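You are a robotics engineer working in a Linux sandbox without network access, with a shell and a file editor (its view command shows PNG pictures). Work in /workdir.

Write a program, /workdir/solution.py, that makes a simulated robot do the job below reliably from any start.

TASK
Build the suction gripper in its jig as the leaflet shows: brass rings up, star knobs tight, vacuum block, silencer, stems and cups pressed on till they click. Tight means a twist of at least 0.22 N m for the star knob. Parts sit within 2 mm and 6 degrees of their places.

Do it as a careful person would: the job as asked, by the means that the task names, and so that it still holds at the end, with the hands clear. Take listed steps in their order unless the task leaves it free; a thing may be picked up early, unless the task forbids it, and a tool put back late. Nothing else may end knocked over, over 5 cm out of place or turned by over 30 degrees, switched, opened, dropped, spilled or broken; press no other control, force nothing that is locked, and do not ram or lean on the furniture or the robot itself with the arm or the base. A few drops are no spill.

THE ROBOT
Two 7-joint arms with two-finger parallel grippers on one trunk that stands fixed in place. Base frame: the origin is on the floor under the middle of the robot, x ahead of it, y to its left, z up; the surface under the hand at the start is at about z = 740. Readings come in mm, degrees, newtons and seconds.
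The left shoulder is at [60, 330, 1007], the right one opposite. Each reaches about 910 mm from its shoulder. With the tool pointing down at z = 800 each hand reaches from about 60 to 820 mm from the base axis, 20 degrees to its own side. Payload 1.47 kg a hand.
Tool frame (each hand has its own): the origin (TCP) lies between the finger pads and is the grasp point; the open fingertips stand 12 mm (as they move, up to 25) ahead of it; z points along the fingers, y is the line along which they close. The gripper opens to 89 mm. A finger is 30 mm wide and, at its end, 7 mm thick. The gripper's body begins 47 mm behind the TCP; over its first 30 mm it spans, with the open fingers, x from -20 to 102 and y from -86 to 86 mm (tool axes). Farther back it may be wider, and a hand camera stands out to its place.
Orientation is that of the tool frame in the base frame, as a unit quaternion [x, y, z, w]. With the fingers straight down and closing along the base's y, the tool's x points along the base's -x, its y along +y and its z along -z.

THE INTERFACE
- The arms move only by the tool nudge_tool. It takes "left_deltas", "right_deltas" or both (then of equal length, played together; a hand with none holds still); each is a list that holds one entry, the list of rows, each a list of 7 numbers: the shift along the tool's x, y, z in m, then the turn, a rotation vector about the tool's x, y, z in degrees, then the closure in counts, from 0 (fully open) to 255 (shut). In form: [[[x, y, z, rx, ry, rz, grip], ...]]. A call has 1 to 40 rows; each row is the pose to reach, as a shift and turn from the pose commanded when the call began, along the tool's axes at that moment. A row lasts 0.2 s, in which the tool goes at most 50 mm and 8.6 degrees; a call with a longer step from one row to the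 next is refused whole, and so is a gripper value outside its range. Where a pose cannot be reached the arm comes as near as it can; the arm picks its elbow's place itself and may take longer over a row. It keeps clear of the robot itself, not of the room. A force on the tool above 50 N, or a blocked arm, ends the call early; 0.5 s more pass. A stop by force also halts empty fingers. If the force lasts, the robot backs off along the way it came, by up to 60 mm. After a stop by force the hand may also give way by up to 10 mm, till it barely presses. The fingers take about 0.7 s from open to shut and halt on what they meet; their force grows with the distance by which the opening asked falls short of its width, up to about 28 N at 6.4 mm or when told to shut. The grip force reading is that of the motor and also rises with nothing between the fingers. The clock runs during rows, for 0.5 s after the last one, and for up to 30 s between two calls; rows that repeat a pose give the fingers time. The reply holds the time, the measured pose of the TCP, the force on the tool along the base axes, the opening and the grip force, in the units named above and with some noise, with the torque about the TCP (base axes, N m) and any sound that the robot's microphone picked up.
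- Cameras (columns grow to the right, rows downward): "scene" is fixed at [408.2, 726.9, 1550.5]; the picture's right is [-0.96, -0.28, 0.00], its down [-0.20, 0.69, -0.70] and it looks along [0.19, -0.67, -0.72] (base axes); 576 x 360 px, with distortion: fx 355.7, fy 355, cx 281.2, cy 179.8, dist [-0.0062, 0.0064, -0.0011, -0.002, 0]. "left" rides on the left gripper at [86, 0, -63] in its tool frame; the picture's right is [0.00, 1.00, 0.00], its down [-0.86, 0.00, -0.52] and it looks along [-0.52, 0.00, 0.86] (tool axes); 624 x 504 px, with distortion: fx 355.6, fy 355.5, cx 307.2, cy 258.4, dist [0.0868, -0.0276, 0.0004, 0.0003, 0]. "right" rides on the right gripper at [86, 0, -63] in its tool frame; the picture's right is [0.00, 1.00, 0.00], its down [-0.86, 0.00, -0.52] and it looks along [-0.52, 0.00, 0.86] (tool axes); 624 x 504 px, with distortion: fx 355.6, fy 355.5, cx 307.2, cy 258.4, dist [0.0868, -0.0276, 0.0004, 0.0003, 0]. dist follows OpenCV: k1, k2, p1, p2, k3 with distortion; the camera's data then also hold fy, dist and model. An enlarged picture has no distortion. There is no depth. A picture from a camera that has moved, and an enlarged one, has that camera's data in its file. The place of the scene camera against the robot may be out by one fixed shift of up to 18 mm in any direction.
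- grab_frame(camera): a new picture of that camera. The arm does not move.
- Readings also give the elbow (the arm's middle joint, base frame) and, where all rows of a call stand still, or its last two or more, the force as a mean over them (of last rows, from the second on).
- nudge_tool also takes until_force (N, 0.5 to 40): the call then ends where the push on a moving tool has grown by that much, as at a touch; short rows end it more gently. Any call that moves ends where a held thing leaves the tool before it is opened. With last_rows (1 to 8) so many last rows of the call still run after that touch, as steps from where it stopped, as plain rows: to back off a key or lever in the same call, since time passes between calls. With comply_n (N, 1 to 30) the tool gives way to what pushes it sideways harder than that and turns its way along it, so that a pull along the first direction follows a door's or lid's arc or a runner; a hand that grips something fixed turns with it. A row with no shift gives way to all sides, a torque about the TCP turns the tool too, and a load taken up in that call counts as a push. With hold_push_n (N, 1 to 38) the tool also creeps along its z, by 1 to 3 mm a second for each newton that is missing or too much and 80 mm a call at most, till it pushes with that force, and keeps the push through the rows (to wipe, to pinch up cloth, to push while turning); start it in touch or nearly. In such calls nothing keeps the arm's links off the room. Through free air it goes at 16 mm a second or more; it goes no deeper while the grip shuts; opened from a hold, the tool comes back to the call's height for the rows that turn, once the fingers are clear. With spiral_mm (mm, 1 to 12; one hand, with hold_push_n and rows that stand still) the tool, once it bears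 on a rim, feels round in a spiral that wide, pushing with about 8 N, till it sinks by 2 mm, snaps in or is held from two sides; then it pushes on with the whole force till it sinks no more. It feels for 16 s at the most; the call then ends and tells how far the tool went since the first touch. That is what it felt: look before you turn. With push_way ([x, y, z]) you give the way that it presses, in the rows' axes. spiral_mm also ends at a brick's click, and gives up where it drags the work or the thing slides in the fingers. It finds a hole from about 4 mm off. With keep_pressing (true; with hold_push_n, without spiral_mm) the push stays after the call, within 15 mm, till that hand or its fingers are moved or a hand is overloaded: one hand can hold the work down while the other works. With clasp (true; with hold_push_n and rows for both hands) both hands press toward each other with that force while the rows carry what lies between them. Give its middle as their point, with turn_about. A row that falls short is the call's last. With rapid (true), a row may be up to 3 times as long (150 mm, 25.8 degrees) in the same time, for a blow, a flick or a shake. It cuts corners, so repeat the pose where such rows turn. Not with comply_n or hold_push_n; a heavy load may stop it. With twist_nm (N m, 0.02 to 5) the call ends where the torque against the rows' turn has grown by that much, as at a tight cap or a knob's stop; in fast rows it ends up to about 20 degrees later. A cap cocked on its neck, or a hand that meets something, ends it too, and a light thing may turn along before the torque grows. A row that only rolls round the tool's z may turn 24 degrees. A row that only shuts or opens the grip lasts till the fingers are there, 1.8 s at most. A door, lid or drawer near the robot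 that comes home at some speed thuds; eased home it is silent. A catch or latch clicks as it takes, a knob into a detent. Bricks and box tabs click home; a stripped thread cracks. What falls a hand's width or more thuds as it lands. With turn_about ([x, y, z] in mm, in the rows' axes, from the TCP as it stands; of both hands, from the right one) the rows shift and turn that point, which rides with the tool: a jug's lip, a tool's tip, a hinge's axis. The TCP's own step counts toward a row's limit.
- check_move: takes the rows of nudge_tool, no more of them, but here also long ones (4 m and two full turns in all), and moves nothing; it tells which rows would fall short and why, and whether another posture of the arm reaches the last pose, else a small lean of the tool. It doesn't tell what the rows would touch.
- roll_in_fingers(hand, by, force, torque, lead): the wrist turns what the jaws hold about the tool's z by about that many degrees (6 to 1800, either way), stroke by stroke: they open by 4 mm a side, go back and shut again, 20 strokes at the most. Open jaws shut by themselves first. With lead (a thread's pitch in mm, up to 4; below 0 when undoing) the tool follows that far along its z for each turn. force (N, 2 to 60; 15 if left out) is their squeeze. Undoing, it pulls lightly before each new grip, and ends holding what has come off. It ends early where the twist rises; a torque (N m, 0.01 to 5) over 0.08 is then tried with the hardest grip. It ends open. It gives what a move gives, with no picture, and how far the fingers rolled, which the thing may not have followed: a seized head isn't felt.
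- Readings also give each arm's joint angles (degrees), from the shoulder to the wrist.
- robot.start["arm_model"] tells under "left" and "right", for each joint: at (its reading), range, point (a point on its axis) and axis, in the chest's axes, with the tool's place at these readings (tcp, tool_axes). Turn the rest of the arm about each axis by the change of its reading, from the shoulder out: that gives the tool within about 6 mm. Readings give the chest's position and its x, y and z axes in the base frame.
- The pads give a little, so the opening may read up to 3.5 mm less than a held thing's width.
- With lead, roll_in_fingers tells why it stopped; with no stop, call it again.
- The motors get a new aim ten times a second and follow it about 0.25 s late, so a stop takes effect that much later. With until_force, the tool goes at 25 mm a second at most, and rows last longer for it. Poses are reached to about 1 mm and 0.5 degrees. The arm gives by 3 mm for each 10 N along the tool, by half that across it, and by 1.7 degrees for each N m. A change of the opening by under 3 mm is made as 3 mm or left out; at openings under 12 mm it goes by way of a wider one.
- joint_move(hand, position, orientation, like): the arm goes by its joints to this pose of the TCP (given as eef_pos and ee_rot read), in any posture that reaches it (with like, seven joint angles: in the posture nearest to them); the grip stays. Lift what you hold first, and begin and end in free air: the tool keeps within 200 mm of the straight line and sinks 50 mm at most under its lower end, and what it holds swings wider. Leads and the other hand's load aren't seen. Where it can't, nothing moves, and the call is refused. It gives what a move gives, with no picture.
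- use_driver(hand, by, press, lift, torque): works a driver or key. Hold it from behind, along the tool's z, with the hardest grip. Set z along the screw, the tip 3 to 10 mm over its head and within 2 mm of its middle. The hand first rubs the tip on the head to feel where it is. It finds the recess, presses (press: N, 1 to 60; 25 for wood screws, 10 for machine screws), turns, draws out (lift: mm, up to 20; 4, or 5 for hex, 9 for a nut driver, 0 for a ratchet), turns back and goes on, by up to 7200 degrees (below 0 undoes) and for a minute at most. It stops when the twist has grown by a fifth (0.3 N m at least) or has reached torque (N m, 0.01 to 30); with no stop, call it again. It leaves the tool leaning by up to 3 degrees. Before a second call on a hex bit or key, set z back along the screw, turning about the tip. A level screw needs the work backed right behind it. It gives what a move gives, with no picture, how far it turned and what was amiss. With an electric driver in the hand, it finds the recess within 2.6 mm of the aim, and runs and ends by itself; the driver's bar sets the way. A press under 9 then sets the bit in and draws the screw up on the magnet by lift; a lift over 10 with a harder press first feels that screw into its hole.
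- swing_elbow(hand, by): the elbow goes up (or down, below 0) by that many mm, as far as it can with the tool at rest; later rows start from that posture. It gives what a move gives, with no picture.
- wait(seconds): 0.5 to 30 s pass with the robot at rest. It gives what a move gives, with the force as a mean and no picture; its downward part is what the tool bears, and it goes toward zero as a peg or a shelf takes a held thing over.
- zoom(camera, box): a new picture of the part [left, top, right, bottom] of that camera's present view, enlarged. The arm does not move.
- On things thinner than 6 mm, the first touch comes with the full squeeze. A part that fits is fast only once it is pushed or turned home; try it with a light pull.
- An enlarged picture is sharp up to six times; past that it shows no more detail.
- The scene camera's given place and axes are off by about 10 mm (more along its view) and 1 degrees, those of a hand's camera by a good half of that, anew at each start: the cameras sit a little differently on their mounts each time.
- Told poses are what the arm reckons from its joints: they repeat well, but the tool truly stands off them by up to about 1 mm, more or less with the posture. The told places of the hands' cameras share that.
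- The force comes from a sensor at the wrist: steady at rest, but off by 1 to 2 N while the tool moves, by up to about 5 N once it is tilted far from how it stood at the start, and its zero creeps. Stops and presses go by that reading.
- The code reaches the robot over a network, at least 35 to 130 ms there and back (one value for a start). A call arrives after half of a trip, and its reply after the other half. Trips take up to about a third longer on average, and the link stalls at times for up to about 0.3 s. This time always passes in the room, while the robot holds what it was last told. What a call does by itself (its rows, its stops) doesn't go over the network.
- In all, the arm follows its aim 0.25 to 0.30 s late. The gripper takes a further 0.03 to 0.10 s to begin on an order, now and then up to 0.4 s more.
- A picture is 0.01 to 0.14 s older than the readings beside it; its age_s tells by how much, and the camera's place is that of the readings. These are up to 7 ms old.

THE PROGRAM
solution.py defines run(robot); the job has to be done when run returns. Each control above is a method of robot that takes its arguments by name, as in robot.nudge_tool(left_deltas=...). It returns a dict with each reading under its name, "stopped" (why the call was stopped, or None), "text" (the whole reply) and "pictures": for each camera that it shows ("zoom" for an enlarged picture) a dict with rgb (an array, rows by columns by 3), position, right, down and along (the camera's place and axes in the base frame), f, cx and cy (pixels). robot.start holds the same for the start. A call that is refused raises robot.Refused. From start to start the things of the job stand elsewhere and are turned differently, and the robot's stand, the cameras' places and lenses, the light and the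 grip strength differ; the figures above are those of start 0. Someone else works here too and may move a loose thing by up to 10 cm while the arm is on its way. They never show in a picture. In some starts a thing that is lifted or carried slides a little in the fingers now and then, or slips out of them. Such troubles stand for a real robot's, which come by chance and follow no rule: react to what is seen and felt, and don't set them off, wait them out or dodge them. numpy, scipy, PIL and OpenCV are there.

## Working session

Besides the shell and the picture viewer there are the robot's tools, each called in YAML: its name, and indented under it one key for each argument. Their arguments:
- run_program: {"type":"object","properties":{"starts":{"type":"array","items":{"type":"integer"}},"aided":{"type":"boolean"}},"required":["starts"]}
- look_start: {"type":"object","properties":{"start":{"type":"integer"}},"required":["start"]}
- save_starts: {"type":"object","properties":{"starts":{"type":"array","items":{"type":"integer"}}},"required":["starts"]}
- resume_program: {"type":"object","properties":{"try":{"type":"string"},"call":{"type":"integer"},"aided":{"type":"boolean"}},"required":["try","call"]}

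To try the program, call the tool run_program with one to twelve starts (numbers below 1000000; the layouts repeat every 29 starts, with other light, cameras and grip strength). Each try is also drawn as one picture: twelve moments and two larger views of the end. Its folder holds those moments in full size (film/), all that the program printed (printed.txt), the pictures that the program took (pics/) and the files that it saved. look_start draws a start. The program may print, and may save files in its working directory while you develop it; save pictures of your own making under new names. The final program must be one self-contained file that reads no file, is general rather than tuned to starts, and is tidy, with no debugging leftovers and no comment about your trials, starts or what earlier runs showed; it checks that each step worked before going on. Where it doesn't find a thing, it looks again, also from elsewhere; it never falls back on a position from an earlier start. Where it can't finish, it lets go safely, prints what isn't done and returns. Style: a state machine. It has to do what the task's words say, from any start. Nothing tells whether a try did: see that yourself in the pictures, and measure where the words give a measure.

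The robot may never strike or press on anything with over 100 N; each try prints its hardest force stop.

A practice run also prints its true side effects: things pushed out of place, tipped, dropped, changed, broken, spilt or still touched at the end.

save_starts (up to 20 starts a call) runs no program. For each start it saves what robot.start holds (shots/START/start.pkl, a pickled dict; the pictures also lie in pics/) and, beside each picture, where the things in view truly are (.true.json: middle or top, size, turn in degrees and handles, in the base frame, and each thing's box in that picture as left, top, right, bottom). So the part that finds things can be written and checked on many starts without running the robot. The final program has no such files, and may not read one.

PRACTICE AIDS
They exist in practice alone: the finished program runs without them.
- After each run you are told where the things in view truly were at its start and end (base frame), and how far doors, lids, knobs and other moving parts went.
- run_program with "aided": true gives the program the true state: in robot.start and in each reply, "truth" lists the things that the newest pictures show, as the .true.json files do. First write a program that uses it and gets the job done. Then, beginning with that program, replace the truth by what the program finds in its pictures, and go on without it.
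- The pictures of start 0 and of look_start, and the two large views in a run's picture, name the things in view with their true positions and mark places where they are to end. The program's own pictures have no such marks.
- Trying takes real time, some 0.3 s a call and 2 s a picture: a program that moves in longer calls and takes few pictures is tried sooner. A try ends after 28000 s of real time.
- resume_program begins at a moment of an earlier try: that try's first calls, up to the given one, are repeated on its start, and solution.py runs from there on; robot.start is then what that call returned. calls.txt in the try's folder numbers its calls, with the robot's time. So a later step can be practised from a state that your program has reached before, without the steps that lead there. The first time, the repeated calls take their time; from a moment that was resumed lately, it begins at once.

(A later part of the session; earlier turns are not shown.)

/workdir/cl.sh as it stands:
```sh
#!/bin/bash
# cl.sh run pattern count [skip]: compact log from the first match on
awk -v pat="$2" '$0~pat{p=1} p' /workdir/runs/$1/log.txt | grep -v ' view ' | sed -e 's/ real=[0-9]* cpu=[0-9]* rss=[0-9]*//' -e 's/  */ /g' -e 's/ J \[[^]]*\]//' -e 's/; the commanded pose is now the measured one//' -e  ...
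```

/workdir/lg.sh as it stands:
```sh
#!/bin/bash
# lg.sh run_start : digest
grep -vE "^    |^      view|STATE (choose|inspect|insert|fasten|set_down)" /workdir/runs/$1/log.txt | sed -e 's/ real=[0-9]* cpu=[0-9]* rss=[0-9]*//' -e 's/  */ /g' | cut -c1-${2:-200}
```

```bash
cd /workdir && cat src/f_plan.py; cat tmp/dev.py; cat tmp/exp.py
```

```text
# ------------------------------------------------------------------ planning

STANDOFF, LIFT = 70.0, 55.0
ROOMY, LINK_RADIUS = 7.0, 58.0
SWIVELS = np.array([0, 20, -15, 40])
TILTS = (0, -10, 10, -20, 20, -32, 32, -45, 45)
TRUNK = Thing(Kind('trunk', Shape([(-150, 125, -400, 400, 0, 330, 0)], grain=25.0)), shift(z=TABLE))


@dataclass(eq=False)
class Stop:
    """A tool pose at which the fingers go between `opening` and `width`, on a part `span` wide at `target`.

    The tool comes from `before` and goes on to `after`, with the elbow at `swivel` and at least `least` of room.
    """
    cost: float
    pose: np.ndarray
    before: np.ndarray
    after: np.ndarray
    width: float = 0.0
    span: float = 0.0
    target: np.ndarray = None
    opening: float = 0.0
    swivel: float = 0.0
    least: float = 0.0


@dataclass(eq=False)
class Carry:
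    """A part's way from where it lies to its seat, or, with no seat, to a better spot."""
    hand: Hand
    part: Thing
    take: Stop
    leave: Stop
    seat: Seat = None

    @property
    def cost(self):
        return self.take.cost + self.leave.cost


def gaps(shape, pose, things, limit):
    """The gap between a shape at a pose and each thing that is near it, up to the limit."""
    points, back = apply(pose, shape.skin), inv(pose)
    low, high = points.min(0) - limit, points.max(0) + limit
    for thing in things:
        if np.linalg.norm(np.clip(thing.centre, low, high) - thing.centre) < thing.shape.radius:
            theirs, ours = apply(thing.pose, thing.shape.skin), apply(inv(thing.pose), points)
            theirs = apply(back, theirs[within(theirs, low, high)])
            ours = ours[within(ours, thing.shape.bounds[0] - limit, thing.shape.bounds[1] + limit)]
            yield min(shape.distance(theirs).min(initial=limit), thing.shape.distance(ours).min(initial=limit))


def crowding(shape, pose, things, least):
    """What it costs that things are close to a shape at a pose; infinite if one is closer than `least`."""
    cost = 0.0
    for gap in gaps(shape, pose, things, ROOMY):
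        if gap < least:
            return np.inf
        cost += (ROOMY - gap) ** 2 / 20
    return cost


def headroom(shape, pose):
    return apply(pose, shape.skin)[:, 2].min() - TABLE


def link_gap(side, joints, things):
    """The least gap between the forearm and the bench or the things on it."""
    _, elbow, wrist = arm_frames(side, joints)
    points = np.vstack([elbow, spaced(elbow, wrist, 50), wrist])
    near = [t for t in things if t is not TRUNK and np.linalg.norm(points - t.centre, axis=1).min() < t.shape.radius + 90]
    distances = [t.shape.distance(apply(inv(t.pose), points)).min() for t in near]
    return min([points[:, 2].min() - TABLE, *distances]) - LINK_RADIUS


def reach(side, paths):
    """For each path of tool poses: the best swivel of the elbow, and what the strain costs (infinite: out of reach)."""
    costs = []
    for swivel in SWIVELS:
        joints, room = solve_arm(side, paths, swivel)
        room = room.reshape(paths.shape[:2]).min(1)
        smooth = np.abs(np.diff(joints.reshape(*paths.shape[:2], 7), axis=1)).max((1, 2), initial=0) < 50
        costs.append(np.where((room > 3) & smooth, np.maximum(20 - room, 0) / 10 + abs(swivel) / 100, np.inf))
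    return SWIVELS[np.argmin(costs, axis=0)], np.min(costs, axis=0)


def pinches(part):
    """All the ways to set the fingers on a part."""
    axes_of, standing = part.pose[:3, :3], abs(part.pose[2, 2]) > 0.9
    for pinch in part.kind.pinches:
        centre = apply(part.pose, pinch.centre)
        if pinch.axis is not None:
            axes = [axes_of @ pinch.axis]
        elif standing:
            axes = [axes_of @ apply(turn(z=a), Y) for a in range(0, 180, 15)]
        else:
            axes = [unit(np.cross(UP, axes_of[:, 2]))]
        width = min(pinch.width, part.kind.grip_opening + 4) if part.kind.grip_opening else pinch.width
        floor = max(centre[2] - pinch.depth - 6 * (not standing), TABLE + 1.5)
        for axis, sign, tilt in itertools.product([a for a in axes if abs(a[2]) < 0.3], SIDES, TILTS):
            pose = pointing(centre, axis * axis[2] - UP, np.cross(UP, sign * axis)) @ turn(y=tilt)
            for offset in (0, -6, 6, -12, 12):
                inset = (centre[2] + offset * pose[2, 0] - 15 * abs(pose[2, 0]) - floor) / -pose[2, 2]
                if inset + pinch.face > 3:
                    tool = pose @ shift(offset, 0, inset - fingertip(width))
                    cost = pinch.cost + abs(tilt) / 20 + abs(offset) / 15 + max(0, 6 - inset - pinch.face) / 3
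                    yield Stop(cost, tool, tool @ shift(z=-STANDOFF), raised(tool, LIFT), width, pinch.width, part.pose)


def lifted(side, joints, height):
    """The posture near the given one that holds the tool higher."""
    goal = raised(arm_frames(side, joints)[0], height)
    low, high = JOINT_LOW + [3, 3, 3, 41, 3, 3, 3], JOINT_HIGH - 3

    def errors(angles):
        return np.r_[vector(inv(goal) @ arm_frames(side, angles)[0]) * [1, 1, 1, 2, 2, 2], 0.3 * (angles - joints)]

    return least_squares(errors, np.clip(joints, low + 0.1, high - 0.1), bounds=(low, high), xtol=1e-3).x


def best_of(options):
    """The cheapest (stop, hand); a parked hand counts as dearer."""
    return min(options, key=lambda option: option[0].cost + 0.6 * option[1].parked if option[0] else np.inf)


class Planner:
    """Chooses grasps, places and ways that the arms can reach without meeting anything."""

    def __init__(self, bench, hands):
        self.bench, self.hands = bench, hands
        self.failed = []

    def workable(self, hand, stops, things, check):
        """The stops that are in reach and pass the check, the cheapest first; check(stop) is the cost of its room."""
        if not stops:
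            return
        swivels, strains = reach(hand.side, np.array([(s.before, s.pose, s.after) for s in stops]))
        poses = np.array([stop.pose for stop in stops])
        for pose in self.failed:
            strains += 2.0 * (np.abs((poses - pose)[:, :3] * [60, 60, 60, 1]).max((1, 2)) < 20)
        queue = sorted((stop.cost + strain, i, None) for i, (stop, strain) in enumerate(zip(stops, strains)) if strain < np.inf)
        while queue:
            cost, i, checked = heapq.heappop(queue)
            if checked:
                yield replace(checked, cost=cost)
                continue
            stop = replace(stops[i], swivel=swivels[i])
            cost += check(stop)
            if cost < np.inf and link_gap(hand.side, solve_arm(hand.side, stop.pose, stop.swivel)[0][0], things) > 0:
                heapq.heappush(queue, (cost, i, stop))

    @staticmethod
    def finger_room(stop, part, things, least):
        """The cost of the room for the open and the shut fingers; sets how far they open."""
        shut = gripper_shape(round(stop.width))
        cost = crowding(shut, stop.pose, things, least) / 2 if headroom(shut, stop.pose) > 0.8 else np.inf
        if cost == np.inf:
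            return cost
        options = []
        for spare, extra in ((12, 0.0), (6, 0.8)):
            fingers = gripper_shape(round(stop.span + spare))
            if crowding(fingers, stop.pose, [part], 0.3) < np.inf:
                options.append((crowding(fingers, stop.pose, things, least) / 2 + extra, stop.span + spare))
                if options[-1][0] < 0.8:
                    break
        extra, stop.opening = min(options, default=(np.inf, 0))
        return cost + extra

    def takes(self, hand, part, things, least=1.0):
        """The workable ways for this hand to take the part."""
        def check(stop):
            cost = self.finger_room(stop, part, things, least)
            fingers, offset = gripper_shape(round(stop.opening)), inv(stop.pose) @ part.pose
            if cost == np.inf or any(crowding(fingers, stop.pose @ shift(z=-d), things, least) == np.inf for d in (30, STANDOFF)):
                return np.inf
            for after in (stop.after, stop.before):
                way = [shift(*(after - stop.pose)[:3, 3] * k) @ stop.pose for k in (0.3, 0.6, 1)]
                if all(crowding(fingers, p, things, least - 1) + crowding(part.shape, p @ offset, things, -1.5) < np.inf for p in way):
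                    stop.after, stop.least = after, least
                    return cost
            return np.inf

        return self.workable(hand, list(pinches(part)), things, check)

    def still_free(self, take, pose, part):
        """Whether the fingers have room at a grasp that has been moved to the pose."""
        fingers, things = gripper_shape(round(take.opening)), self.bench.things(part)
        return min(gaps(fingers, pose, things, 1.0), default=1.0) >= take.least - 0.7

    def leaves(self, hand, kind, take, targets, things, seated):
        """The workable ways to leave a part, held as in `take`, at one of the (cost, pose) targets."""
        def check(stop):
            part = Thing(kind, stop.target)
            cost = self.finger_room(stop, part, things, 0.3)
            fingers = gripper_shape(round(stop.opening))
            if cost == np.inf or any(crowding(fingers, raised(stop.pose, h), things, 0.3) == np.inf for h in (15, 40)):
                return np.inf
            return cost + (0 if seated else crowding(kind.shape, stop.target, things, 5.0))

        grip = inv(take.target) @ take.pose
        spins = [turn(z=a) for a in range(0, 360, 180 if kind.keyed else 15)]
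        stops = []
        for (cost, target), spin in itertools.product(targets, spins):
            pose = target @ spin @ grip
            if abs(pose[2, 1]) < 0.2 and pose[2, 2] < (0.25 if seated else -0.5):
                above = raised(pose, LIFT + kind.entry * seated)
                stops.append(Stop(cost, pose, above, above, take.width, take.span, target @ spin))
        return self.workable(hand, stops, things, check)

    def direct(self, part, seat, things, bound=np.inf, least=1.0):
        """The cheapest carry that brings the part straight to its seat, if one costs less than the bound."""
        best, target = None, raised(self.bench.place_of(seat), part.kind.proud)
        for hand in self.by_distance(part.centre):
            for count, take in enumerate(self.takes(hand, part, things, least)):
                if take.cost >= bound or (best and count > 12):
                    break
                leave = next(self.leaves(hand, part.kind, take, [(0.0, target)], things, True), None)
                if leave and take.cost + leave.cost < bound:
                    best = Carry(hand, part, take, leave, seat)
                    bound = best.cost - 0.2
        return best

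    def free_spots(self, part, near):
        """Ways to lay the part on the mat, away from other things and close to a point, as (cost, pose)."""
        bench, kind = self.bench, part.kind
        points = grid(*(np.arange(low, high, 30) for low, high in zip(bench.mat[0] + 60, bench.mat[1] - 30)), [TABLE])
        room = np.min([t.shape.distance(apply(inv(t.pose), points + height * UP))
                       for t in bench.things(part) + bench.future for height in (5, 55)], axis=0)
        costs = np.maximum(min(kind.shape.radius, 60) + 45 - room, 0) / 10 + np.linalg.norm((points - near)[:, :2], axis=1) / 120
        targets = []
        for _ in range(10):
            i = costs.argmin()
            targets += [(costs[i] + rank, shift(*points[i, :2]) @ turn(z=yaw) @ resting(rest, kind.shape, TABLE))
                        for rank, rest in enumerate(kind.rests[:2]) if rest[2, 2] > -0.9 for yaw in range(0, 360, 30)]
            costs[np.linalg.norm(points - points[i], axis=1) < 80] = np.inf
        return targets

    def transfer(self, part, seat=None, least=1.0):
        """A carry that lays the part on a free spot, from where it can go to the seat if one is given."""
        things = self.bench.things(part) + [TRUNK]
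        targets = self.free_spots(part, self.bench.place_of(seat)[:3, 3] if seat else part.centre)
        useless = []
        for hand in self.by_distance(part.centre):
            for take in self.takes(hand, part, things, least):
                for leave in itertools.islice(self.leaves(hand, part.kind, take, targets, things, False), 60):
                    moved = Thing(part.kind, leave.target)
                    if any(np.linalg.norm(moved.centre - point) < 10 for point in useless):
                        continue
                    if seat is None or self.direct(moved, seat, things):
                        return Carry(hand, part, take, leave)
                    useless.append(moved.centre)
                if len(useless) >= 6:
                    return None
        return None

    def unloading(self, hand):
        """A carry that lays down the part that the hand holds."""
        part = Thing(hand.held.kind, hand.pose @ hand.held.offset)
        take = Stop(0.0, hand.pose, hand.pose, hand.pose, hand.opening, hand.opening + 4, part.pose)
        leaves = self.leaves(hand, part.kind, take, self.free_spots(part, part.centre), self.bench.things() + [TRUNK], False)
        return next((Carry(hand, part, take, leave) for leave in leaves), None)

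    def by_distance(self, point):
        return sorted(self.hands, key=lambda hand: np.linalg.norm(SHOULDER[hand.side] - point))

    def next_carry(self, seat):
        """The carry that brings the seat's filling on: a direct one, a transfer, or one that clears the way."""
        bench = self.bench
        parts = sorted((p for p in bench.loose if p.kind is seat.kind),
                       key=lambda p: np.linalg.norm(p.centre - bench.place_of(seat)[:3, 3]))
        for least in (1.0, -1.5):
            best = None
            for part in parts:
                bound = best.cost - 0.5 if best else np.inf
                best = self.direct(part, seat, bench.things(part) + [TRUNK], bound, least) or best
            blockers = [other for part in parts for other in bench.loose
                        if other is not part and next(gaps(part.shape, part.pose, [other], 45), 45) < 45]
            options = itertools.chain([best], (self.transfer(part, seat, least) for part in parts),
                                      (self.transfer(other, None, least) for other in blockers))
            carry = next(filter(None, options), None)
            if carry:
                return carry
        return None

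    def clearing(self):
        """A carry for a part that could no longer be taken once the gripper is built over it."""
        bench, future = self.bench, self.bench.future
        for part in bench.loose:
            things = bench.things(part) + [TRUNK]
            column = apply(part.pose, part.shape.skin) * [1, 1, 0] + (TABLE + 56) * UP
            if part.kind is not ARM and any(t.shape.distance(apply(inv(t.pose), column)).min() < 45 for t in future):
                hand = self.by_distance(part.centre)[0]
                if next(self.takes(hand, part, things + future), Stop(np.inf, *[None] * 3)).cost > 2.5:
                    carry = self.transfer(part)
                    if carry:
                        return carry
        return None

    def from_above(self, point, width, part):
        """The best hand and pose for bringing the fingertips, `width` apart, straight down on a point of a part."""
        things, fingers = self.bench.things(part) + [TRUNK], gripper_shape(round(width))
        options = []
        for hand in self.hands:
            outward, stops = unit((point - SHOULDER[hand.side]) * [1, 1, 0]), []
            for lean, roll in itertools.product((0,) if part.kind is KNOB else (0, 3, 6, 10), range(0, 360, 15)):
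                pose = pointing(point, np.radians(lean) * outward - UP, outward) @ turn(z=roll) @ shift(z=-fingertip(width))
                stops.append(Stop(lean / 3, pose, raised(pose, 42), raised(pose, 42)))
            stop = next(self.workable(hand, stops, things, lambda s: crowding(fingers, s.pose, things, 1.0)), None)
            options.append((stop, hand))
        return best_of(options)

    def viewpoint(self, point, distance, used=()):
        """The best hand and pose for a picture of a point, from a direction unlike the used ones."""
        things, fingers, stops = self.bench.things() + [TRUNK], gripper_shape(89), []
        for slant, azimuth in [(0, 0), *itertools.product((18, 36), range(0, 360, 45))]:
            way = apply(turn(z=azimuth) @ turn(y=slant), UP)
            cost = slant / 30 + sum(3 * max(0, 1 - angle_between(way, other) / 30) for other in used)
            cost += 3 * any(t.hides(point[None], point + distance * way)[0] for t in things)
            for roll in range(0, 360, 45):
                pose = pointing(point + distance * way, -way, apply(turn(z=roll), X)) @ inv(MOUNT)
                stops.append(Stop(cost, pose, pose, pose))

        def check(stop):
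            return 0.0 if min(gaps(fingers, stop.pose, things, 40), default=40) > 30 else np.inf

        return best_of([(next(self.workable(hand, stops, things, check), None), hand) for hand in self.hands])

    def route(self, hand, goal):
        """The postures through which the arm gets to the goal posture without meeting anything."""
        things = self.bench.things() + [Thing(Kind('hand', gripper_shape(89)), h.pose) for h in self.hands if h is not hand]
        bodies = [(gripper_shape(round(hand.opening)), UPRIGHT)]
        if hand.held:
            bodies.append((hand.held.kind.shape, hand.held.offset))

        def room(joints):
            tool = arm_frames(hand.side, joints)[0]
            return min(20, link_gap(hand.side, joints, things) + 15, *(
                gap for shape, offset in bodies
                for gap in (headroom(shape, tool @ offset) - 10, *gaps(shape, tool @ offset, things, 20))))

        def clear(a, b):
            steps = spaced(0, 1, 3 / max(np.abs(b - a).max(), 1))
            return all(room(a + (b - a) * k) > margin for k in steps)

        margin = min(room(hand.joints), room(goal)) - 4
        for first, last in ((0, 0), (0, 60), (60, 0), (70, 70), (150, 150), (280, 280)):
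            vias = [lifted(hand.side, joints, height) for joints, height in ((hand.joints, first), (goal, last)) if height]
            if all(clear(a, b) for a, b in zip([hand.joints, *vias], [*vias, goal])):
                return [*vias, goal]
        raise Setback('no free way for the arm')
import sys,glob,pickle,json,time,os
from PIL import Image
for _f in sorted(glob.glob('/workdir/src/[a-z]_*.py')):
    exec(compile(open(_f).read(),_f,'exec'))
np.set_printoptions(suppress=True,precision=2,linewidth=200)
def loadview(f,cams):
    r=pickle.load(open(f,'rb')); p=list(r['pictures'].values())[0]
    r.setdefault('side','right'); v=View(p,cams[r['side']],r['tool'][2]); v.r=r; v.name=os.path.basename(f)[:-4]; v.side=r['side']
    if 'dist' in p: v.camera.learn_colour(v.rgb)
    return v
def startviews(s,cams):
    d=pickle.load(open(f'/workdir/shots/{s}/start.pkl','rb')); out=[]
    for c in ('left','right'):
        v=View(d['pictures'][c],cams[c],d[c+'_opening']); v.camera.learn_colour(v.rgb); v.side=c; v.name='start'+c; out.append(v)
    return out
def draw(v,things,sc=1,im=None):
    im=cv2.resize(v.rgb if im is None else im,None,fx=sc,fy=sc,interpolation=cv2.INTER_LINEAR)
    for t in things:
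        P,Tn,_=visible_edges(v,t,[o for o in things if o is not t])
        if len(P)<3: continue
        M=inv(v.pose)@t.pose
        tol=max(1.0, 0.5*v.focal[0]/np.linalg.norm(apply(M,t.shape.centre)))
        _,_,off,w=match_edges(v,M,P,Tn,tol)
        for (a,b),o,k in zip((v.pixels(apply(M,P))+.5)*sc-.5,off,w):
            im[int(round(b)),int(round(a))]=(0,255,0) if abs(o)<tol and k>0 else (255,0,255)
    return im
PAL={MAT:(0,110,0),DARK:(40,40,90),GREY:(170,170,170),CREAM:(255,255,180),YELLOW:(255,255,0),ORANGE:(255,130,0),RED:(255,0,0),BLUE:(0,80,255)}
def classes(v,dist=400):
    L=v.level(dist,1.2); im=np.zeros((*L.colours.shape,3),np.uint8)
    for b,c in PAL.items(): im[(L.colours&b)>0]=c
    im[~L.valid]=(90,0,90); return im
def save(ims,cols,f='/workdir/tmp/m.png',sc=1):
    H=max(i.shape[0] for i in ims);W=max(i.shape[1] for i in ims)
    o=np.zeros((H*((len(ims)+cols-1)//cols),W*cols,3),np.uint8)
    for k,i in enumerate(ims): o[k//cols*H:k//cols*H+i.shape[0],k%cols*W:k%cols*W+i.shape[1]]=i
    if sc!=1: o=cv2.resize(o,None,fx=sc,fy=sc,interpolation=cv2.INTER_AREA)
    Image.fromarray(o).save(f)
def truth(s):
    T={}
    for c in ('scene','left','right'):
        for t in json.load(open(f'/workdir/shots/{s}/pics/000_{c}.true.json'))['things']: T[(t['name'],tuple(t['centre']))]=t
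    return list(T.values())
def loadv(f,cams):
    r=pickle.load(open(f,'rb')); p=dict(r['pic']); p['rgb']=cv2.imdecode(r['enc'],1)
    v=View(p,cams[r['side']],r['opening']); v.r=r; v.name=os.path.basename(f)[:-4]; v.side=r['side']
    if 'dist' in p: v.camera.learn_colour(v.rgb)
    return v
def loadrun(d,idx=None):
    cams={'left':Camera(),'right':Camera()}
    fs=sorted(glob.glob(d+'/v*.pkl'))
    if idx is not None: fs=[fs[i] for i in idx]
    return cams,[loadv(f,cams) for f in fs]
def survey(s):
    cams,V=loadrun(f'/workdir/runs/015_start{s}')
    c=pickle.load(open(f'/workdir/tmp/cal{s}.pkl','rb'))
    for k in c: cams[k].correction=c[k][0]
    return cams,V,Thing(JIG,c['right'][1])
def survey2(s,run='016'):
    cams,V=loadrun(f'/workdir/runs/{run}_start{s}',range(28)); f=f'/workdir/tmp/cal{run}_{s}.pkl'
    if not os.path.exists(f):
        anyw=lambda P:(P[:,0]>200)&(P[:,0]<1000)&(abs(P[:,1])<700)
        jig=max((t for v in V[:2] for t in search(JIG,UPRIGHT,[v],[],anyw,tries=2)),key=lambda t:t.quality); out={}
        for side,vs in (('right',V[2:7]),('left',V[15:20])):
            j=calibrate(cams[side],vs,jig); out[side]=(cams[side].correction,j.pose)
        pickle.dump(out,open(f,'wb'))
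    c=pickle.load(open(f,'rb'))
    for k in c: cams[k].correction=c[k][0]
    return cams,V,Thing(JIG,c['right'][1])
KINDS={k.name:k for k in (JIG,RACK,BIN,LEAFLET,*PARTS)}
def lv(run,i):
    "one saved view with its camera state"
    f=f'/workdir/runs/{run}/v{i:03d}.pkl'; r=pickle.load(open(f,'rb')); c=Camera(); c.correction=r['corr']; c.mat=r['mat']
    p=dict(r['pic']); p['rgb']=cv2.imdecode(r['enc'],1); v=View(p,c,r['opening']); v.r=r; v.side=r['side']; v.name=f'{run}/{i}'
    return v
def benchof(d):
    B=Bench(); B.mat=d['mat']
    for n,p,q in d['things']:
        t=Thing(KINDS[n],p.copy(),q)
        if t.kind is JIG: B.jig=t
        elif t.kind in PARTS: B.loose.append(t)
        else: B.fixtures.append(t)
    for s,(p,f,dn) in zip(B.seats,d['seats']):
        s.part=None if p is None else Thing(s.kind,p.copy()); s.fastened,s.done=f,dn
    return B
def heldof(v):
    h=v.r['held']
    return [] if not h else [Thing(KINDS[h[0]],v.tool@h[1])]
def crop(v,things,target,size,out=620,dots=True):
    "magnified crop round a point, with the things' edges"
    c=v.pixels(apply(inv(v.pose),target)); d=np.linalg.norm(v.eye-target); h=size/2*v.focal[0]/d; sc=out/(2*h)
    M=np.array([[sc,0,out/2-sc*c[0]],[0,sc,out/2-sc*c[1]]])
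    im=cv2.warpAffine(v.rgb,M,(out,out),flags=cv2.INTER_CUBIC); im=(255*(im/255.)**0.7).astype(np.uint8)
    for t in things if dots else []:
        P,Tn,_=visible_edges(v,t,[o for o in things if o is not t])
        for a,b in v.pixels(apply(inv(v.pose)@t.pose,P))@M[:,:2].T+M[:,2]:
            cv2.circle(im,(int(round(a)),int(round(b))),1,(0,255,0),-1)
    return im
def run(robot):
    Hand.view_of=lambda s,p:None
    robot.start['pictures']={'left':0,'right':0}
    h=Hand(_Robot(robot),'right'); h.aim_fingers(18)
    top=h.aim.copy(); top[:3,3]=(539.3,-35.3,878.5)
    for opening,limit in ((10,42),(10,42),(18,30),(0,30)):
        log('=== opening',opening)
        h.move_fingers(opening); h.glide(raised(top,5),80); u=h.force
        h.glide(raised(top,-5),10,until_force=3)
        h.bear_down(u,limit,14,np.array([-0.36,0]))
        h.ease(u); h.glide(raised(top,25),40)
```

```bash
cd /workdir && W=170 ./cl.sh 020_start1 "=== opening" 48; ls runs; df -h /workdir | tail -1
```

```text
=== opening 10
 1183.0 #1 r move_fingers [540.7 -34.6 920.8] err [0. 0. 0.] F [-1.3 1.2 0.2] op 10.4 
 1184.5 #2 r run [539.2 -35. 884. ] err [-0.1 0.3 0.5] F [-1. 0.9 0.4] op 10.4 
 1186.3 #3 r run [539.6 -34.7 879.3] err [0.3 0.6 5.8] F [-1.4 1. 1.9] op 10.4: TOUCH
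 1187.6 #4 r bear_down [539.2 -35. 879.2] err [ 0.1 -0.1 1.7] F [-0.6 1. 3.4] op 10.4 
 1188.8 #5 r bear_down [539.4 -35. 878.8] err [0.6 0.2 2.7] F [-0.5 0.8 5.8] op 10.1 
 1190.1 #6 r bear_down [539.4 -35. 878.9] err [0.3 0.3 1.9] F [0. 1.1 7.1] op 10.1 
 1191.4 #7 r bear_down [539.6 -35.3 878.8] err [0.7 0.1 3.1] F [-0.8 1.2 9.8] op 10.1 
 1192.7 #8 r bear_down [539.9 -35. 878.8] err [0.7 0.5 1.8] F [-0.9 0.6 11.2] op 10.1 
 1194.0 #9 r bear_down [539.8 -35.1 878.6] err [0.9 0.6 3. ] F [-1.2 0.8 13.7] op 10.1 
 1195.2 #10 r bear_down [539.7 -35.2 878.6] err [0.6 0.2 1.8] F [-1.3 0.9 16.1] op 10.1 
 1196.5 #11 r bear_down [539.7 -35.1 878.2] err [1.3 0.5 2.7] F [-0.2 0.2 18. ] op 10.1 
 1197.8 #12 r bear_down [539.5 -35.5 878.1] err [0.6 0. 1.7] F [ 0.5 1.3 19.1] op 10.1 
 1199.1 #13 r bear_down [539.5 -35.2 877.9] err [1.2 0.5 2.9] F [-0.3 0. 22.2] op 10.1 
 1200.4 #14 r bear_down [539.2 -35.6 877.8] err [0.8 0. 1.7] F [ 1.3 1.5 22.4] op 10.1 
 1201.7 #15 r bear_down [539.1 -35.5 877.7] err [1.4 0.3 3. ] F [ 0.6 0.1 25.3] op 10.4 
 1202.9 #16 r bear_down [539. -35.4 877.7] err [1.1 0.5 1.8] F [ 3.3 1.3 27.4] op 10.8 heard: snap
 1204.2 #17 r ease [536.9 -36.3 878.3] err [ -2.2 -0.6 -11.6] F [ 4.4 4.3 10.5] op 10.1 
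 1205.5 #18 r ease [535.4 -36.9 878.1] err [-2.7 -1.3 -5.2] F [2. 2.1 5.4] op 10.1 
 1206.8 #19 r ease [534.8 -37.2 878.2] err [-1.3 -0.6 -2.4] F [0.8 1.9 3.3] op 10.1 
 1208.0 #20 r ease [534. -37.7 878.3] err [-1.2 -0.7 -1.4] F [-1.3 0.9 1. ] op 10.4 
 1209.7 #21 r run [539.3 -35.5 903.2] err [-0. -0.2 -0.3] F [-1.1 0.9 0.1] op 10.4 
=== opening 10
 1210.8 #22 r move_fingers [539.2 -35.5 902.9] err [-0.1 -0.2 -0.5] F [-1.2 0.9 0.2] op 10.4 
 1212.1 #23 r run [539.5 -35.4 883.1] err [ 0.2 -0.1 -0.4] F [-0.9 0.8 0.4] op 10.4 
 1213.8 #24 r run [540.2 -35.1 878.4] err [0.9 0.2 4.9] F [-1.7 0.7 1.8] op 10.4: TOUCH
 1215.1 #25 r bear_down [539.9 -35.2 878.3] err [0.3 0.2 1.7] F [-0.8 0.8 3.7] op 10.1 
 1216.4 #26 r bear_down [540.3 -35.3 878.1] err [1. 0.3 2.9] F [-0.2 0.8 5.6] op 10.1 
 1217.7 #27 r bear_down [540.3 -35.3 878. ] err [0.3 0.3 1.7] F [0.1 0.9 7.2] op 10.1 
 1219.0 #28 r bear_down [540.5 -35.3 878. ] err [0.6 0.4 3.1] F [-1. 0.2 10.1] op 10.1 
 1220.2 #29 r bear_down [540.5 -35.3 878. ] err [0.4 0.4 1.8] F [-0.5 0.3 12.3] op 10.1 
 1221.5 #30 r bear_down [540.6 -35.4 878. ] err [0.9 0.5 3.1] F [-1.4 1. 13.7] op 10.1 
 1222.8 #31 r bear_down [540.6 -35.2 878. ] err [0.8 0.4 1.8] F [-0.8 0. 16.1] op 10.4 
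 1224.1 #32 r bear_down [540.6 -35.4 878. ] err [1.4 0.5 3.1] F [-0.7 0.8 18.5] op 10.4 
 1225.4 #33 r bear_down [540.5 -35.2 878. ] err [0.9 0.5 1.8] F [-0.2 -0.1 20.8] op 10.4 
 1226.6 #34 r bear_down [540.4 -35.4 878. ] err [1.6 0.6 3.1] F [ 0.4 1. 23.2] op 10.4 
 1227.9 #35 r bear_down [540.2 -35.3 878. ] err [0.9 0.3 1.8] F [ 1.9 0.6 24.2] op 10.8 
 1229.2 #36 r bear_down [540. -35.3 878. ] err [1.3 0.5 3.1] F [ 2.8 0.9 26.5] op 10.8 
 1230.5 #37 r bear_down [539.9 -35.4 878.1] err [0.7 0.1 1.9] F [ 3.4 1. 28.9] op 10.8 
 1232.3 #38 r bear_down [539.2 -34.6 877.8] err [0.8 1.1 2.9] F [ 3.1 2. 31.4] op 10.1 
 1233.6 #39 r bear_down [539.1 -34.6 877.8] err [1. 0. 1.8] F [ 2.1 1.5 34.2] op 10.4 
 1234.9 #40 r bear_down [538.7 -34.4 877.8] err [1.9 0.3 3.1] F [ 4.8 1.9 34.5] op 10.1 
 1236.2 #41 r bear_down [538.4 -34.3 877.7] err [0.7 0.1 1.7] F [ 5.9 1.9 36.7] op 10.4 
 1237.5 #42 r bear_down [538.3 -34.3 877.7] err [1.4 0.1 3.1] F [ 4.7 1.1 39.7] op 10.4 
 1238.7 #43 r bear_down [538. -34.4 877.8] err [1.1 0.1 1.9] F [ 7.2 2.3 41.3] op 10.4 
 1240.0 #44 r bear_down [538. -34.1 878. ] err [1.9 0.3 3.4] F [ 8. 1.4 43.6] op 10.8 
 1241.3 #45 r ease [534.1 -35.8 878.3] err [ -5.9 -1.8 -21.3] F [ 8.6 4.4 15.9] op 10.1 
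 1242.6 #46 r ease [531.6 -36.9 878.4] err [-4.6 -1.9 -7.6] F [3.7 2.4 7.6] op 10.1 
003_start3
004_start1
005_start1
006_start1
007_start1
008_start1
009_start1
010_start1
011_start1
012_start1
013_start1
014_start0
014_start1
014_start2
015_start0
015_start1
015_start2
015_start3
015_start4
015_start5
015_start6
015_start7
015_start8
015_start9
016_start10
016_start11
016_start12
016_start19
016_start2
016_start6
016_start9
017_start0
017_start1
017_start3
018_start1
018_start2
018_start4
019_start1
019_start13
019_start19
019_start4
019_start5
019_start7
020_start1
/dev/vda        252G  5.6G   76G   7% /
```

```bash
cd /workdir && ./lg.sh 019_start1 150 | grep -E "STATE|SETBACK" | head -80; grep -c . runs/019_start1/calls.txt
```

```text
STATE survey t=0.0 call 0 
STATE search t=55.0 call 42 
STATE pick t=55.0 call 42 main beam l at [360. 132. 769.] q 0.90 tilt 0 w 25/37 sw 0 cost 0.0 least 1.0 -> seat [470. 50. 754.] tilt 0 op 37 sw 0 cost
STATE pick t=114.4 call 63 silencer r at [585. -13. 748.] q 0.77 tilt 0 w 16/28 sw 0 cost 0.0 least 1.0 -> SPOT [ 583. -208. 748.] tilt 0 op 28 sw 0 c
STATE pick t=145.5 call 78 cross arm l at [453. 295. 746.] q 1.00 tilt 0 w 25/37 sw 0 cost 0.0 least 1.0 -> seat [470. -35. 790.] tilt 0 op 37 sw 0 co
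STATE pick t=183.1 call 99 cross arm l at [578. 354. 746.] q 0.98 tilt 0 w 25/37 sw 0 cost 0.0 least 1.0 -> seat [470. 135. 790.] tilt 0 op 37 sw 0 co
SETBACK Dropped('a part slipped out of the fingers')
STATE recover t=201.0 call 108 Dropped('a part slipped out of the fingers')
STATE search t=204.8 call 110 
STATE pick t=206.9 call 114 cross arm l at [566. 275. 746.] q 0.99 tilt 0 w 25/37 sw 0 cost 0.0 least 1.0 -> seat [470. 135. 790.] tilt 0 op 37 sw 0 c
SETBACK Dropped('a part slipped out of the fingers')
STATE recover t=225.4 call 122 Dropped('a part slipped out of the fingers')
STATE search t=228.4 call 124 
STATE pick t=230.3 call 128 cross arm l at [565. 274. 746.] q 0.90 tilt 0 w 25/37 sw 0 cost 0.0 least 1.0 -> seat [470. 135. 790.] tilt 0 op 37 sw 0 c
STATE pick t=263.6 call 148 star knob r at [315. 273. 751.] q 0.96 tilt 0 w 38/50 sw 0 cost 0.0 least 1.0 -> seat [469. -36. 809.] tilt 0 op 50 sw 0 c
STATE pick t=504.4 call 190 star knob l at [538. 488. 751.] q 0.85 tilt 0 w 38/50 sw 0 cost 0.0 least 1.0 -> seat [470. 134. 809.] tilt 0 op 50 sw 0 c
SETBACK Setback('the fingers did not close on the part as they should')
STATE recover t=517.6 call 198 Setback('the fingers did not close on the part as they should')
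STATE search t=520.5 call 200 
STATE pick t=523.4 call 204 star knob l at [510. 555. 751.] q 0.99 tilt 0 w 38/50 sw 0 cost 0.0 least 1.0 -> seat [470. 134. 809.] tilt 0 op 50 sw 0 c
STATE pick t=768.8 call 245 vacuum block r at [ 359. -155. 752.] q 0.96 tilt 0 w 26/38 sw 0 cost 0.1 least 1.0 -> seat [470. 50. 791.] tilt 0 op 38 sw
STATE pick t=845.1 call 289 silencer r at [ 602. -208. 748.] q 0.00 tilt 0 w 16/28 sw 0 cost 0.3 least 1.0 -> seat [469. 50. 806.] tilt 90 op 28 sw 0 
STATE pick t=892.6 call 314 cup stem r at [279. -0. 749.] q 0.72 tilt 0 w 16/28 sw 0 cost 2.0 least 1.0 -> seat [540. -35. 792.] tilt 92 op 28 sw 0 co
STATE pick t=958.2 call 355 cup stem l at [ 438. -278. 749.] q 0.69 tilt 0 w 18/30 sw 0 cost 2.4 least 1.0 -> seat [540. 135. 792.] tilt 92 op 30 sw 0
STATE pick t=1032.7 call 399 cup stem r at [ 659. -146. 748.] q 0.73 tilt 0 w 18/30 sw 0 cost 0.8 least 1.0 -> seat [400. -36. 792.] tilt 92 op 30 sw 
STATE pick t=1087.7 call 437 cup stem r at [ 579. -357. 749.] q 0.60 tilt 0 w 18/30 sw -15 cost 1.0 least 1.0 -> seat [399. 134. 792.] tilt 92 op 30 s
STATE pick t=1148.1 call 477 suction cup r at [ 599. -113. 751.] q 0.65 tilt 0 w 30/42 sw 0 cost 0.0 least 1.0 -> seat [541. -35. 832.] tilt 0 op 42 s
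STATE search t=1223.3 call 529 
STATE pick t=1239.5 call 537 suction cup r at [566. -79. 753.] q 0.71 tilt 8 w 30/42 sw 0 cost 0.0 least 1.0 -> seat [540. -35. 832.] tilt 10 op 42 sw
STATE search t=1250.8 call 541 
STATE pick t=1253.5 call 545 suction cup r at [ 421. -183. 751.] q 0.65 tilt 0 w 30/42 sw 0 cost 0.0 least 1.0 -> seat [540. -35. 832.] tilt 0 op 42 s
STATE pick t=1315.4 call 588 suction cup l at [ 285. -224. 751.] q 0.63 tilt 0 w 30/42 sw 0 cost 0.0 least 1.0 -> seat [539. 134. 832.] tilt 0 op 42 s
STATE pick t=1372.9 call 624 suction cup l at [552. 118. 751.] q 0.64 tilt 20 w 30/42 sw 0 cost 1.8 least 1.0 -> seat [400. -36. 832.] tilt 20 op 42 s
STATE pick t=1446.3 call 666 suction cup r at [555. -80. 752.] q 0.87 tilt 45 w 30/36 sw -15 cost 9.7 least -1.5 -> SPOT [381. 242. 749.] tilt 45 op 4
STATE pick t=1480.8 call 684 suction cup l at [392. 242. 752.] q 0.00 tilt 0 w 30/42 sw 0 cost 0.2 least 1.0 -> seat [399. 135. 832.] tilt 75 op 42 sw
STATE review t=1551.6 call 728 
STATE finish t=1556.4 call 731 
728
```

```bash
cd /workdir && for r in 019_start1 019_start13 019_start4; do grep -A2 -B1 "feel_way_in" runs/$r/log.txt | grep -v view | sed -e 's/  */ /g' -e 's/ J \[[^]]*\]//' -e 's/; the commanded pose is now the measured one//' | cut -c1-230 | head -24; echo; done
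```

```text
 287.6 #163 r insert [469.1 -35.2 840.9] err [-0.1 -0.2 1.5] F [-1.1 0.2 0.6] op 38.2 stopped in row 5 (right hand): TOUCH
 304.9 #164 r feel_way_in [470.2 -36.8 840.4] err [ 1.1 -1.6 -0.5] F [-3.7 15.3 4.3] op 38.2 the right tool went since the first touch: [0.3, -1.9, -0.3]
 306.0 #165 r insert [471.8 -48.4 843.5] err [ 2.4 -12.8 -5.3] F [0.1 0.7 0.3] op 38.2 
 307.2 #166 r insert [470.1 -35.5 865.5] err [ 0.9 -0.5 -0.4] F [-0.4 0.5 0. ] op 38.2 
--
 310.9 #170 r insert [471.5 -35.5 840.8] err [-0.1 -0.4 2.3] F [-0.6 0.5 0.5] op 38.2 stopped in row 5 (right hand): TOUCH
 317.5 #171 r feel_way_in [470.6 -35.9 840.3] err [-0.9 -0.4 -0.5] F [0.4 3.3 1.3] op 38.2 the right tool went since the first touch: [-2.1, -0.4, -0.2] stopped in row 2 (right hand): it sank and bears again, or is held from two s
 318.8 #172 r move_fingers [471. -36.9 840.2] err [ 0.4 -1. -0.1] F [-0.5 0.4 0.4] op 50.0 
 320.3 #173 r let_go [470.5 -37.2 895.1] err [-0.2 -1.1 -0.2] F [-0.7 0.7 0. ] op 50.0 
--
 550.2 #218 l insert [469.3 133.8 841.7] err [ 0.1 -0.2 2.1] F [-0.4 0.1 0.2] op 38.2 stopped in row 5 (left hand): TOUCH
 567.4 #219 l feel_way_in [471.8 134.4 841.2] err [ 2.5 0.6 -0.5] F [-9.3 -7.6 7.2] op 38.2 the left tool went since the first touch: [2.0, 0.6, -0.3]
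 568.7 #220 l insert [475.1 140.1 845.3] err [ 3.3 5.7 -3.9] F [-0.4 -0.2 -0.3] op 38.2 
 570.0 #221 l insert [469.9 133.8 867. ] err [ 0.7 -0.2 0.9] F [-0.2 -0.3 -0.1] op 38.2 
--
 573.9 #225 l insert [471. 134.2 840.5] err [ 0.2 -0. 1.3] F [-0.6 -0.3 -0.1] op 38.2 stopped in row 5 (left hand): TOUCH
 581.8 #226 l feel_way_in [468.4 134.1 840.2] err [-2.6 -0.1 -0.3] F [0. 0.1 0. ] op 38.2 the left tool went since the first touch: [-2.7, -0.3, -0.2] stopped in row 2 (left hand): it sank and bears again, or is held from two side
 583.1 #227 l move_fingers [468.4 134. 840.3] err [ 0. -0.1 0.1] F [-0.2 -0.1 -0.2] op 49.7 
 584.5 #228 l let_go [468.6 133.8 895.1] err [ 0.2 -0.3 -0.1] F [-0.3 -0.2 -0.2] op 49.7 
--
 795.5 #261 r insert [469.9 50.3 821.9] err [ 0.3 -0. 3.4] F [-1. 0.9 0.5] op 25.9 stopped in row 5 (right hand): TOUCH
 812.7 #262 r feel_way_in [469.1 51. 821.5] err [-0.8 0.7 -0.4] F [-5.2 -2.5 10.3] op 25.9 the right tool went since the first touch: [-0.9, 0.7, -0.1]
 813.8 #263 r insert [469.1 50.3 822.7] err [-0.6 -0.2 -7.1] F [-1.9 1.3 -0.9] op 25.9 
 815.1 #264 r insert [470.2 50.1 848.6] err [ 0.6 -0.2 1.6] F [-1. 0.9 -0.9] op 25.9 

 236.7 #144 l insert [567.7 -85. 841.5] err [-0.1 -0.3 2.1] F [-0.8 0.4 3.2] op 38.0 
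 243.6 #145 l feel_way_in [565.7 -84.4 841.5] err [-2.1 0.4 1.6] F [ 1.4 -0.9 -0.4] op 38.0 the left tool went since the first touch: [-2.6, 0.9, 0.1] stopped in row 2 (left hand): it sank and bears again, or is held from two side
 244.8 #146 l move_fingers [565.7 -84.4 841.5] err [0. 0. 0.] F [ 0.2 0.3 -0.2] op 50.0 
 246.3 #147 l let_go [565.1 -84.5 897. ] err [-0.6 -0.1 0.5] F [0.2 0. 0.5] op 50.0 
--
 449.1 #179 l insert [569.6 85.8 842. ] err [0.2 0.4 2. ] F [ 0.2 -0.1 -0.2] op 38.0 stopped in row 5 (left hand): TOUCH
 456.7 #180 l feel_way_in [568.4 85.4 841.6] err [-1.2 -0.4 -0.4] F [ 0.3 -0.3 0.5] op 38.0 the left tool went since the first touch: [-1.6, -0.1, -0.1] stopped in row 2 (left hand): it sank and bears again, or is held from two si
 457.9 #181 l move_fingers [568.3 85.4 841.5] err [-0.1 0. -0.1] F [0.3 0. 0.1] op 50.0 
 459.4 #182 l let_go [568.4 85.7 896.6] err [0. 0.3 0. ] F [ 0.6 -0.2 -0.1] op 50.0 
--
 1174.3 #563 r insert [500.4 -85.3 871.3] err [ 0.1 -0. 5. ] F [0.2 1. 0.6] op 29.6 stopped in row 5 (right hand): TOUCH
 1192.0 #564 r feel_way_in [494.3 -85.5 864.9] err [-6.1 -0.2 -6.4] F [ 1. 0.8 10.1] op 29.6 the right tool went since the first touch: [-6.2, -0.5, -1.7]
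 1193.3 #565 r insert [494.1 -85.4 865.5] err [-0.2 0.1 -7.4] F [ 6.3 3.7 -1.9] op 29.6 
 1194.5 #566 r insert [498.6 -86.1 897.5] err [-1.7 -0.8 0.7] F [0.4 1.2 0.6] op 29.6 

 214.5 #120 r insert [ 470.2 -185.8 842. ] err [ 0.1 -0.3 2. ] F [-1.5 -1.8 3.1] op 36.7 
 231.6 #121 r feel_way_in [ 472.6 -186.5 842. ] err [ 2.5 -0.9 1.5] F [-4.9 10.5 7.3] op 36.7 the right tool went since the first touch: [2.0, -0.8, -0.1]
 232.6 #122 r insert [ 471.5 -187.2 842.1] err [-1.1 -0.7 -7.9] F [-0.5 11.8 -6.2] op 36.7 
 233.9 #123 r insert [ 472. -193.1 867.4] err [ 1.9 -7.6 0.9] F [-0.4 -0.4 -5.1] op 36.7 
--
 241.1 #133 r insert [ 477.4 -188.3 852. ] err [ 1.6 0.2 12.5] F [ 0.2 -0.7 -1.5] op 36.7 stopped in row 3 (right hand): TOUCH
 246.5 #134 r feel_way_in [ 481.6 -193.4 841.7] err [ 4.2 -5.1 -10.3] F [-0.1 0.2 1.2] op 36.7 the right tool went since the first touch: [3.3, -4.8, -9.6] stopped in row 2 (right hand): it sank and bears again, or is held from tw
 247.7 #135 r move_fingers [ 481.5 -193.4 841.7] err [-0.1 0. 0. ] F [-0.3 0. 0.5] op 50.0 
 249.2 #136 r let_go [ 481.4 -193.7 896.6] err [-0.2 -0.3 -0.1] F [0.1 0.5 0.2] op 50.0 
--
 379.1 #179 r insert [ 469.6 -180.8 852.9] err [-0.1 0.5 10.4] F [-0.5 -0.9 0. ] op 36.7 stopped in row 3 (right hand): TOUCH
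 391.6 #180 r feel_way_in [ 468.4 -179.4 842.9] err [ -1.2 1.4 -10. ] F [ 0. -1.3 -0.3] op 36.7 the right tool went since the first touch: [-2.3, 1.2, -10.3] stopped in row 2 (right hand): it sank and bears again, or is held from 
 392.8 #181 r move_fingers [ 469.4 -179.4 842.7] err [ 1. 0. -0.2] F [ 0.1 -0.8 1.1] op 50.0 
 394.2 #182 r let_go [ 468.3 -179.3 898. ] err [-0.3 0.1 0.1] F [ 0.1 -0.4 0.8] op 50.0 
--
 418.2 #206 r insert [ 460.8 -177.5 837.6] err [1. 0.2 9.6] F [ 2.1 -0.1 0.9] op 36.7 stopped in row 3 (right hand): TOUCH
 423.0 #207 r feel_way_in [ 458.3 -177.6 829.2] err [-2.5 -0.1 -8.4] F [ 2.4 -0.5 2.2] op 36.7 the right tool went since the first touch: [-3.0, -0.2, -7.7] stopped in row 2 (right hand): it sank and bears again, or is held from t
 424.2 #208 r move_fingers [ 458.3 -177.6 829.1] err [ 0. 0. -0.1] F [ 1.6 -0.9 1.9] op 50.0 
 425.7 #209 r let_go [ 458. -177.5 884.7] err [-0.3 0.1 0.5] F [ 1.5 -1.4 2.1] op 50.0 
--
 452.6 #233 r insert [ 461.4 -178.3 836.8] err [ 0.4 -0.1 7.1] F [3.5 0. 0. ] op 37.6 stopped in row 3 (right hand): TOUCH
 456.1 #234 r feel_way_in [ 458.5 -179.7 827.5] err [-2.9 -1.4 -9.3] F [ 1.8 -0.5 2.2] op 37.6 the right tool went since the first touch: [-2.9, -1.0, -7.9] stopped in row 2 (right hand): it sank and bears again, or is held from t
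 457.3 #235 r move_fingers [ 458.5 -179.7 827.5] err [0. 0. 0.] F [ 1.7 -1. 2. ] op 49.6 
 458.8 #236 r let_go [ 458.7 -179.4 882.5] err [0.2 0.3 0. ] F [ 2.4 -0.7 1.9] op 49.6 
```

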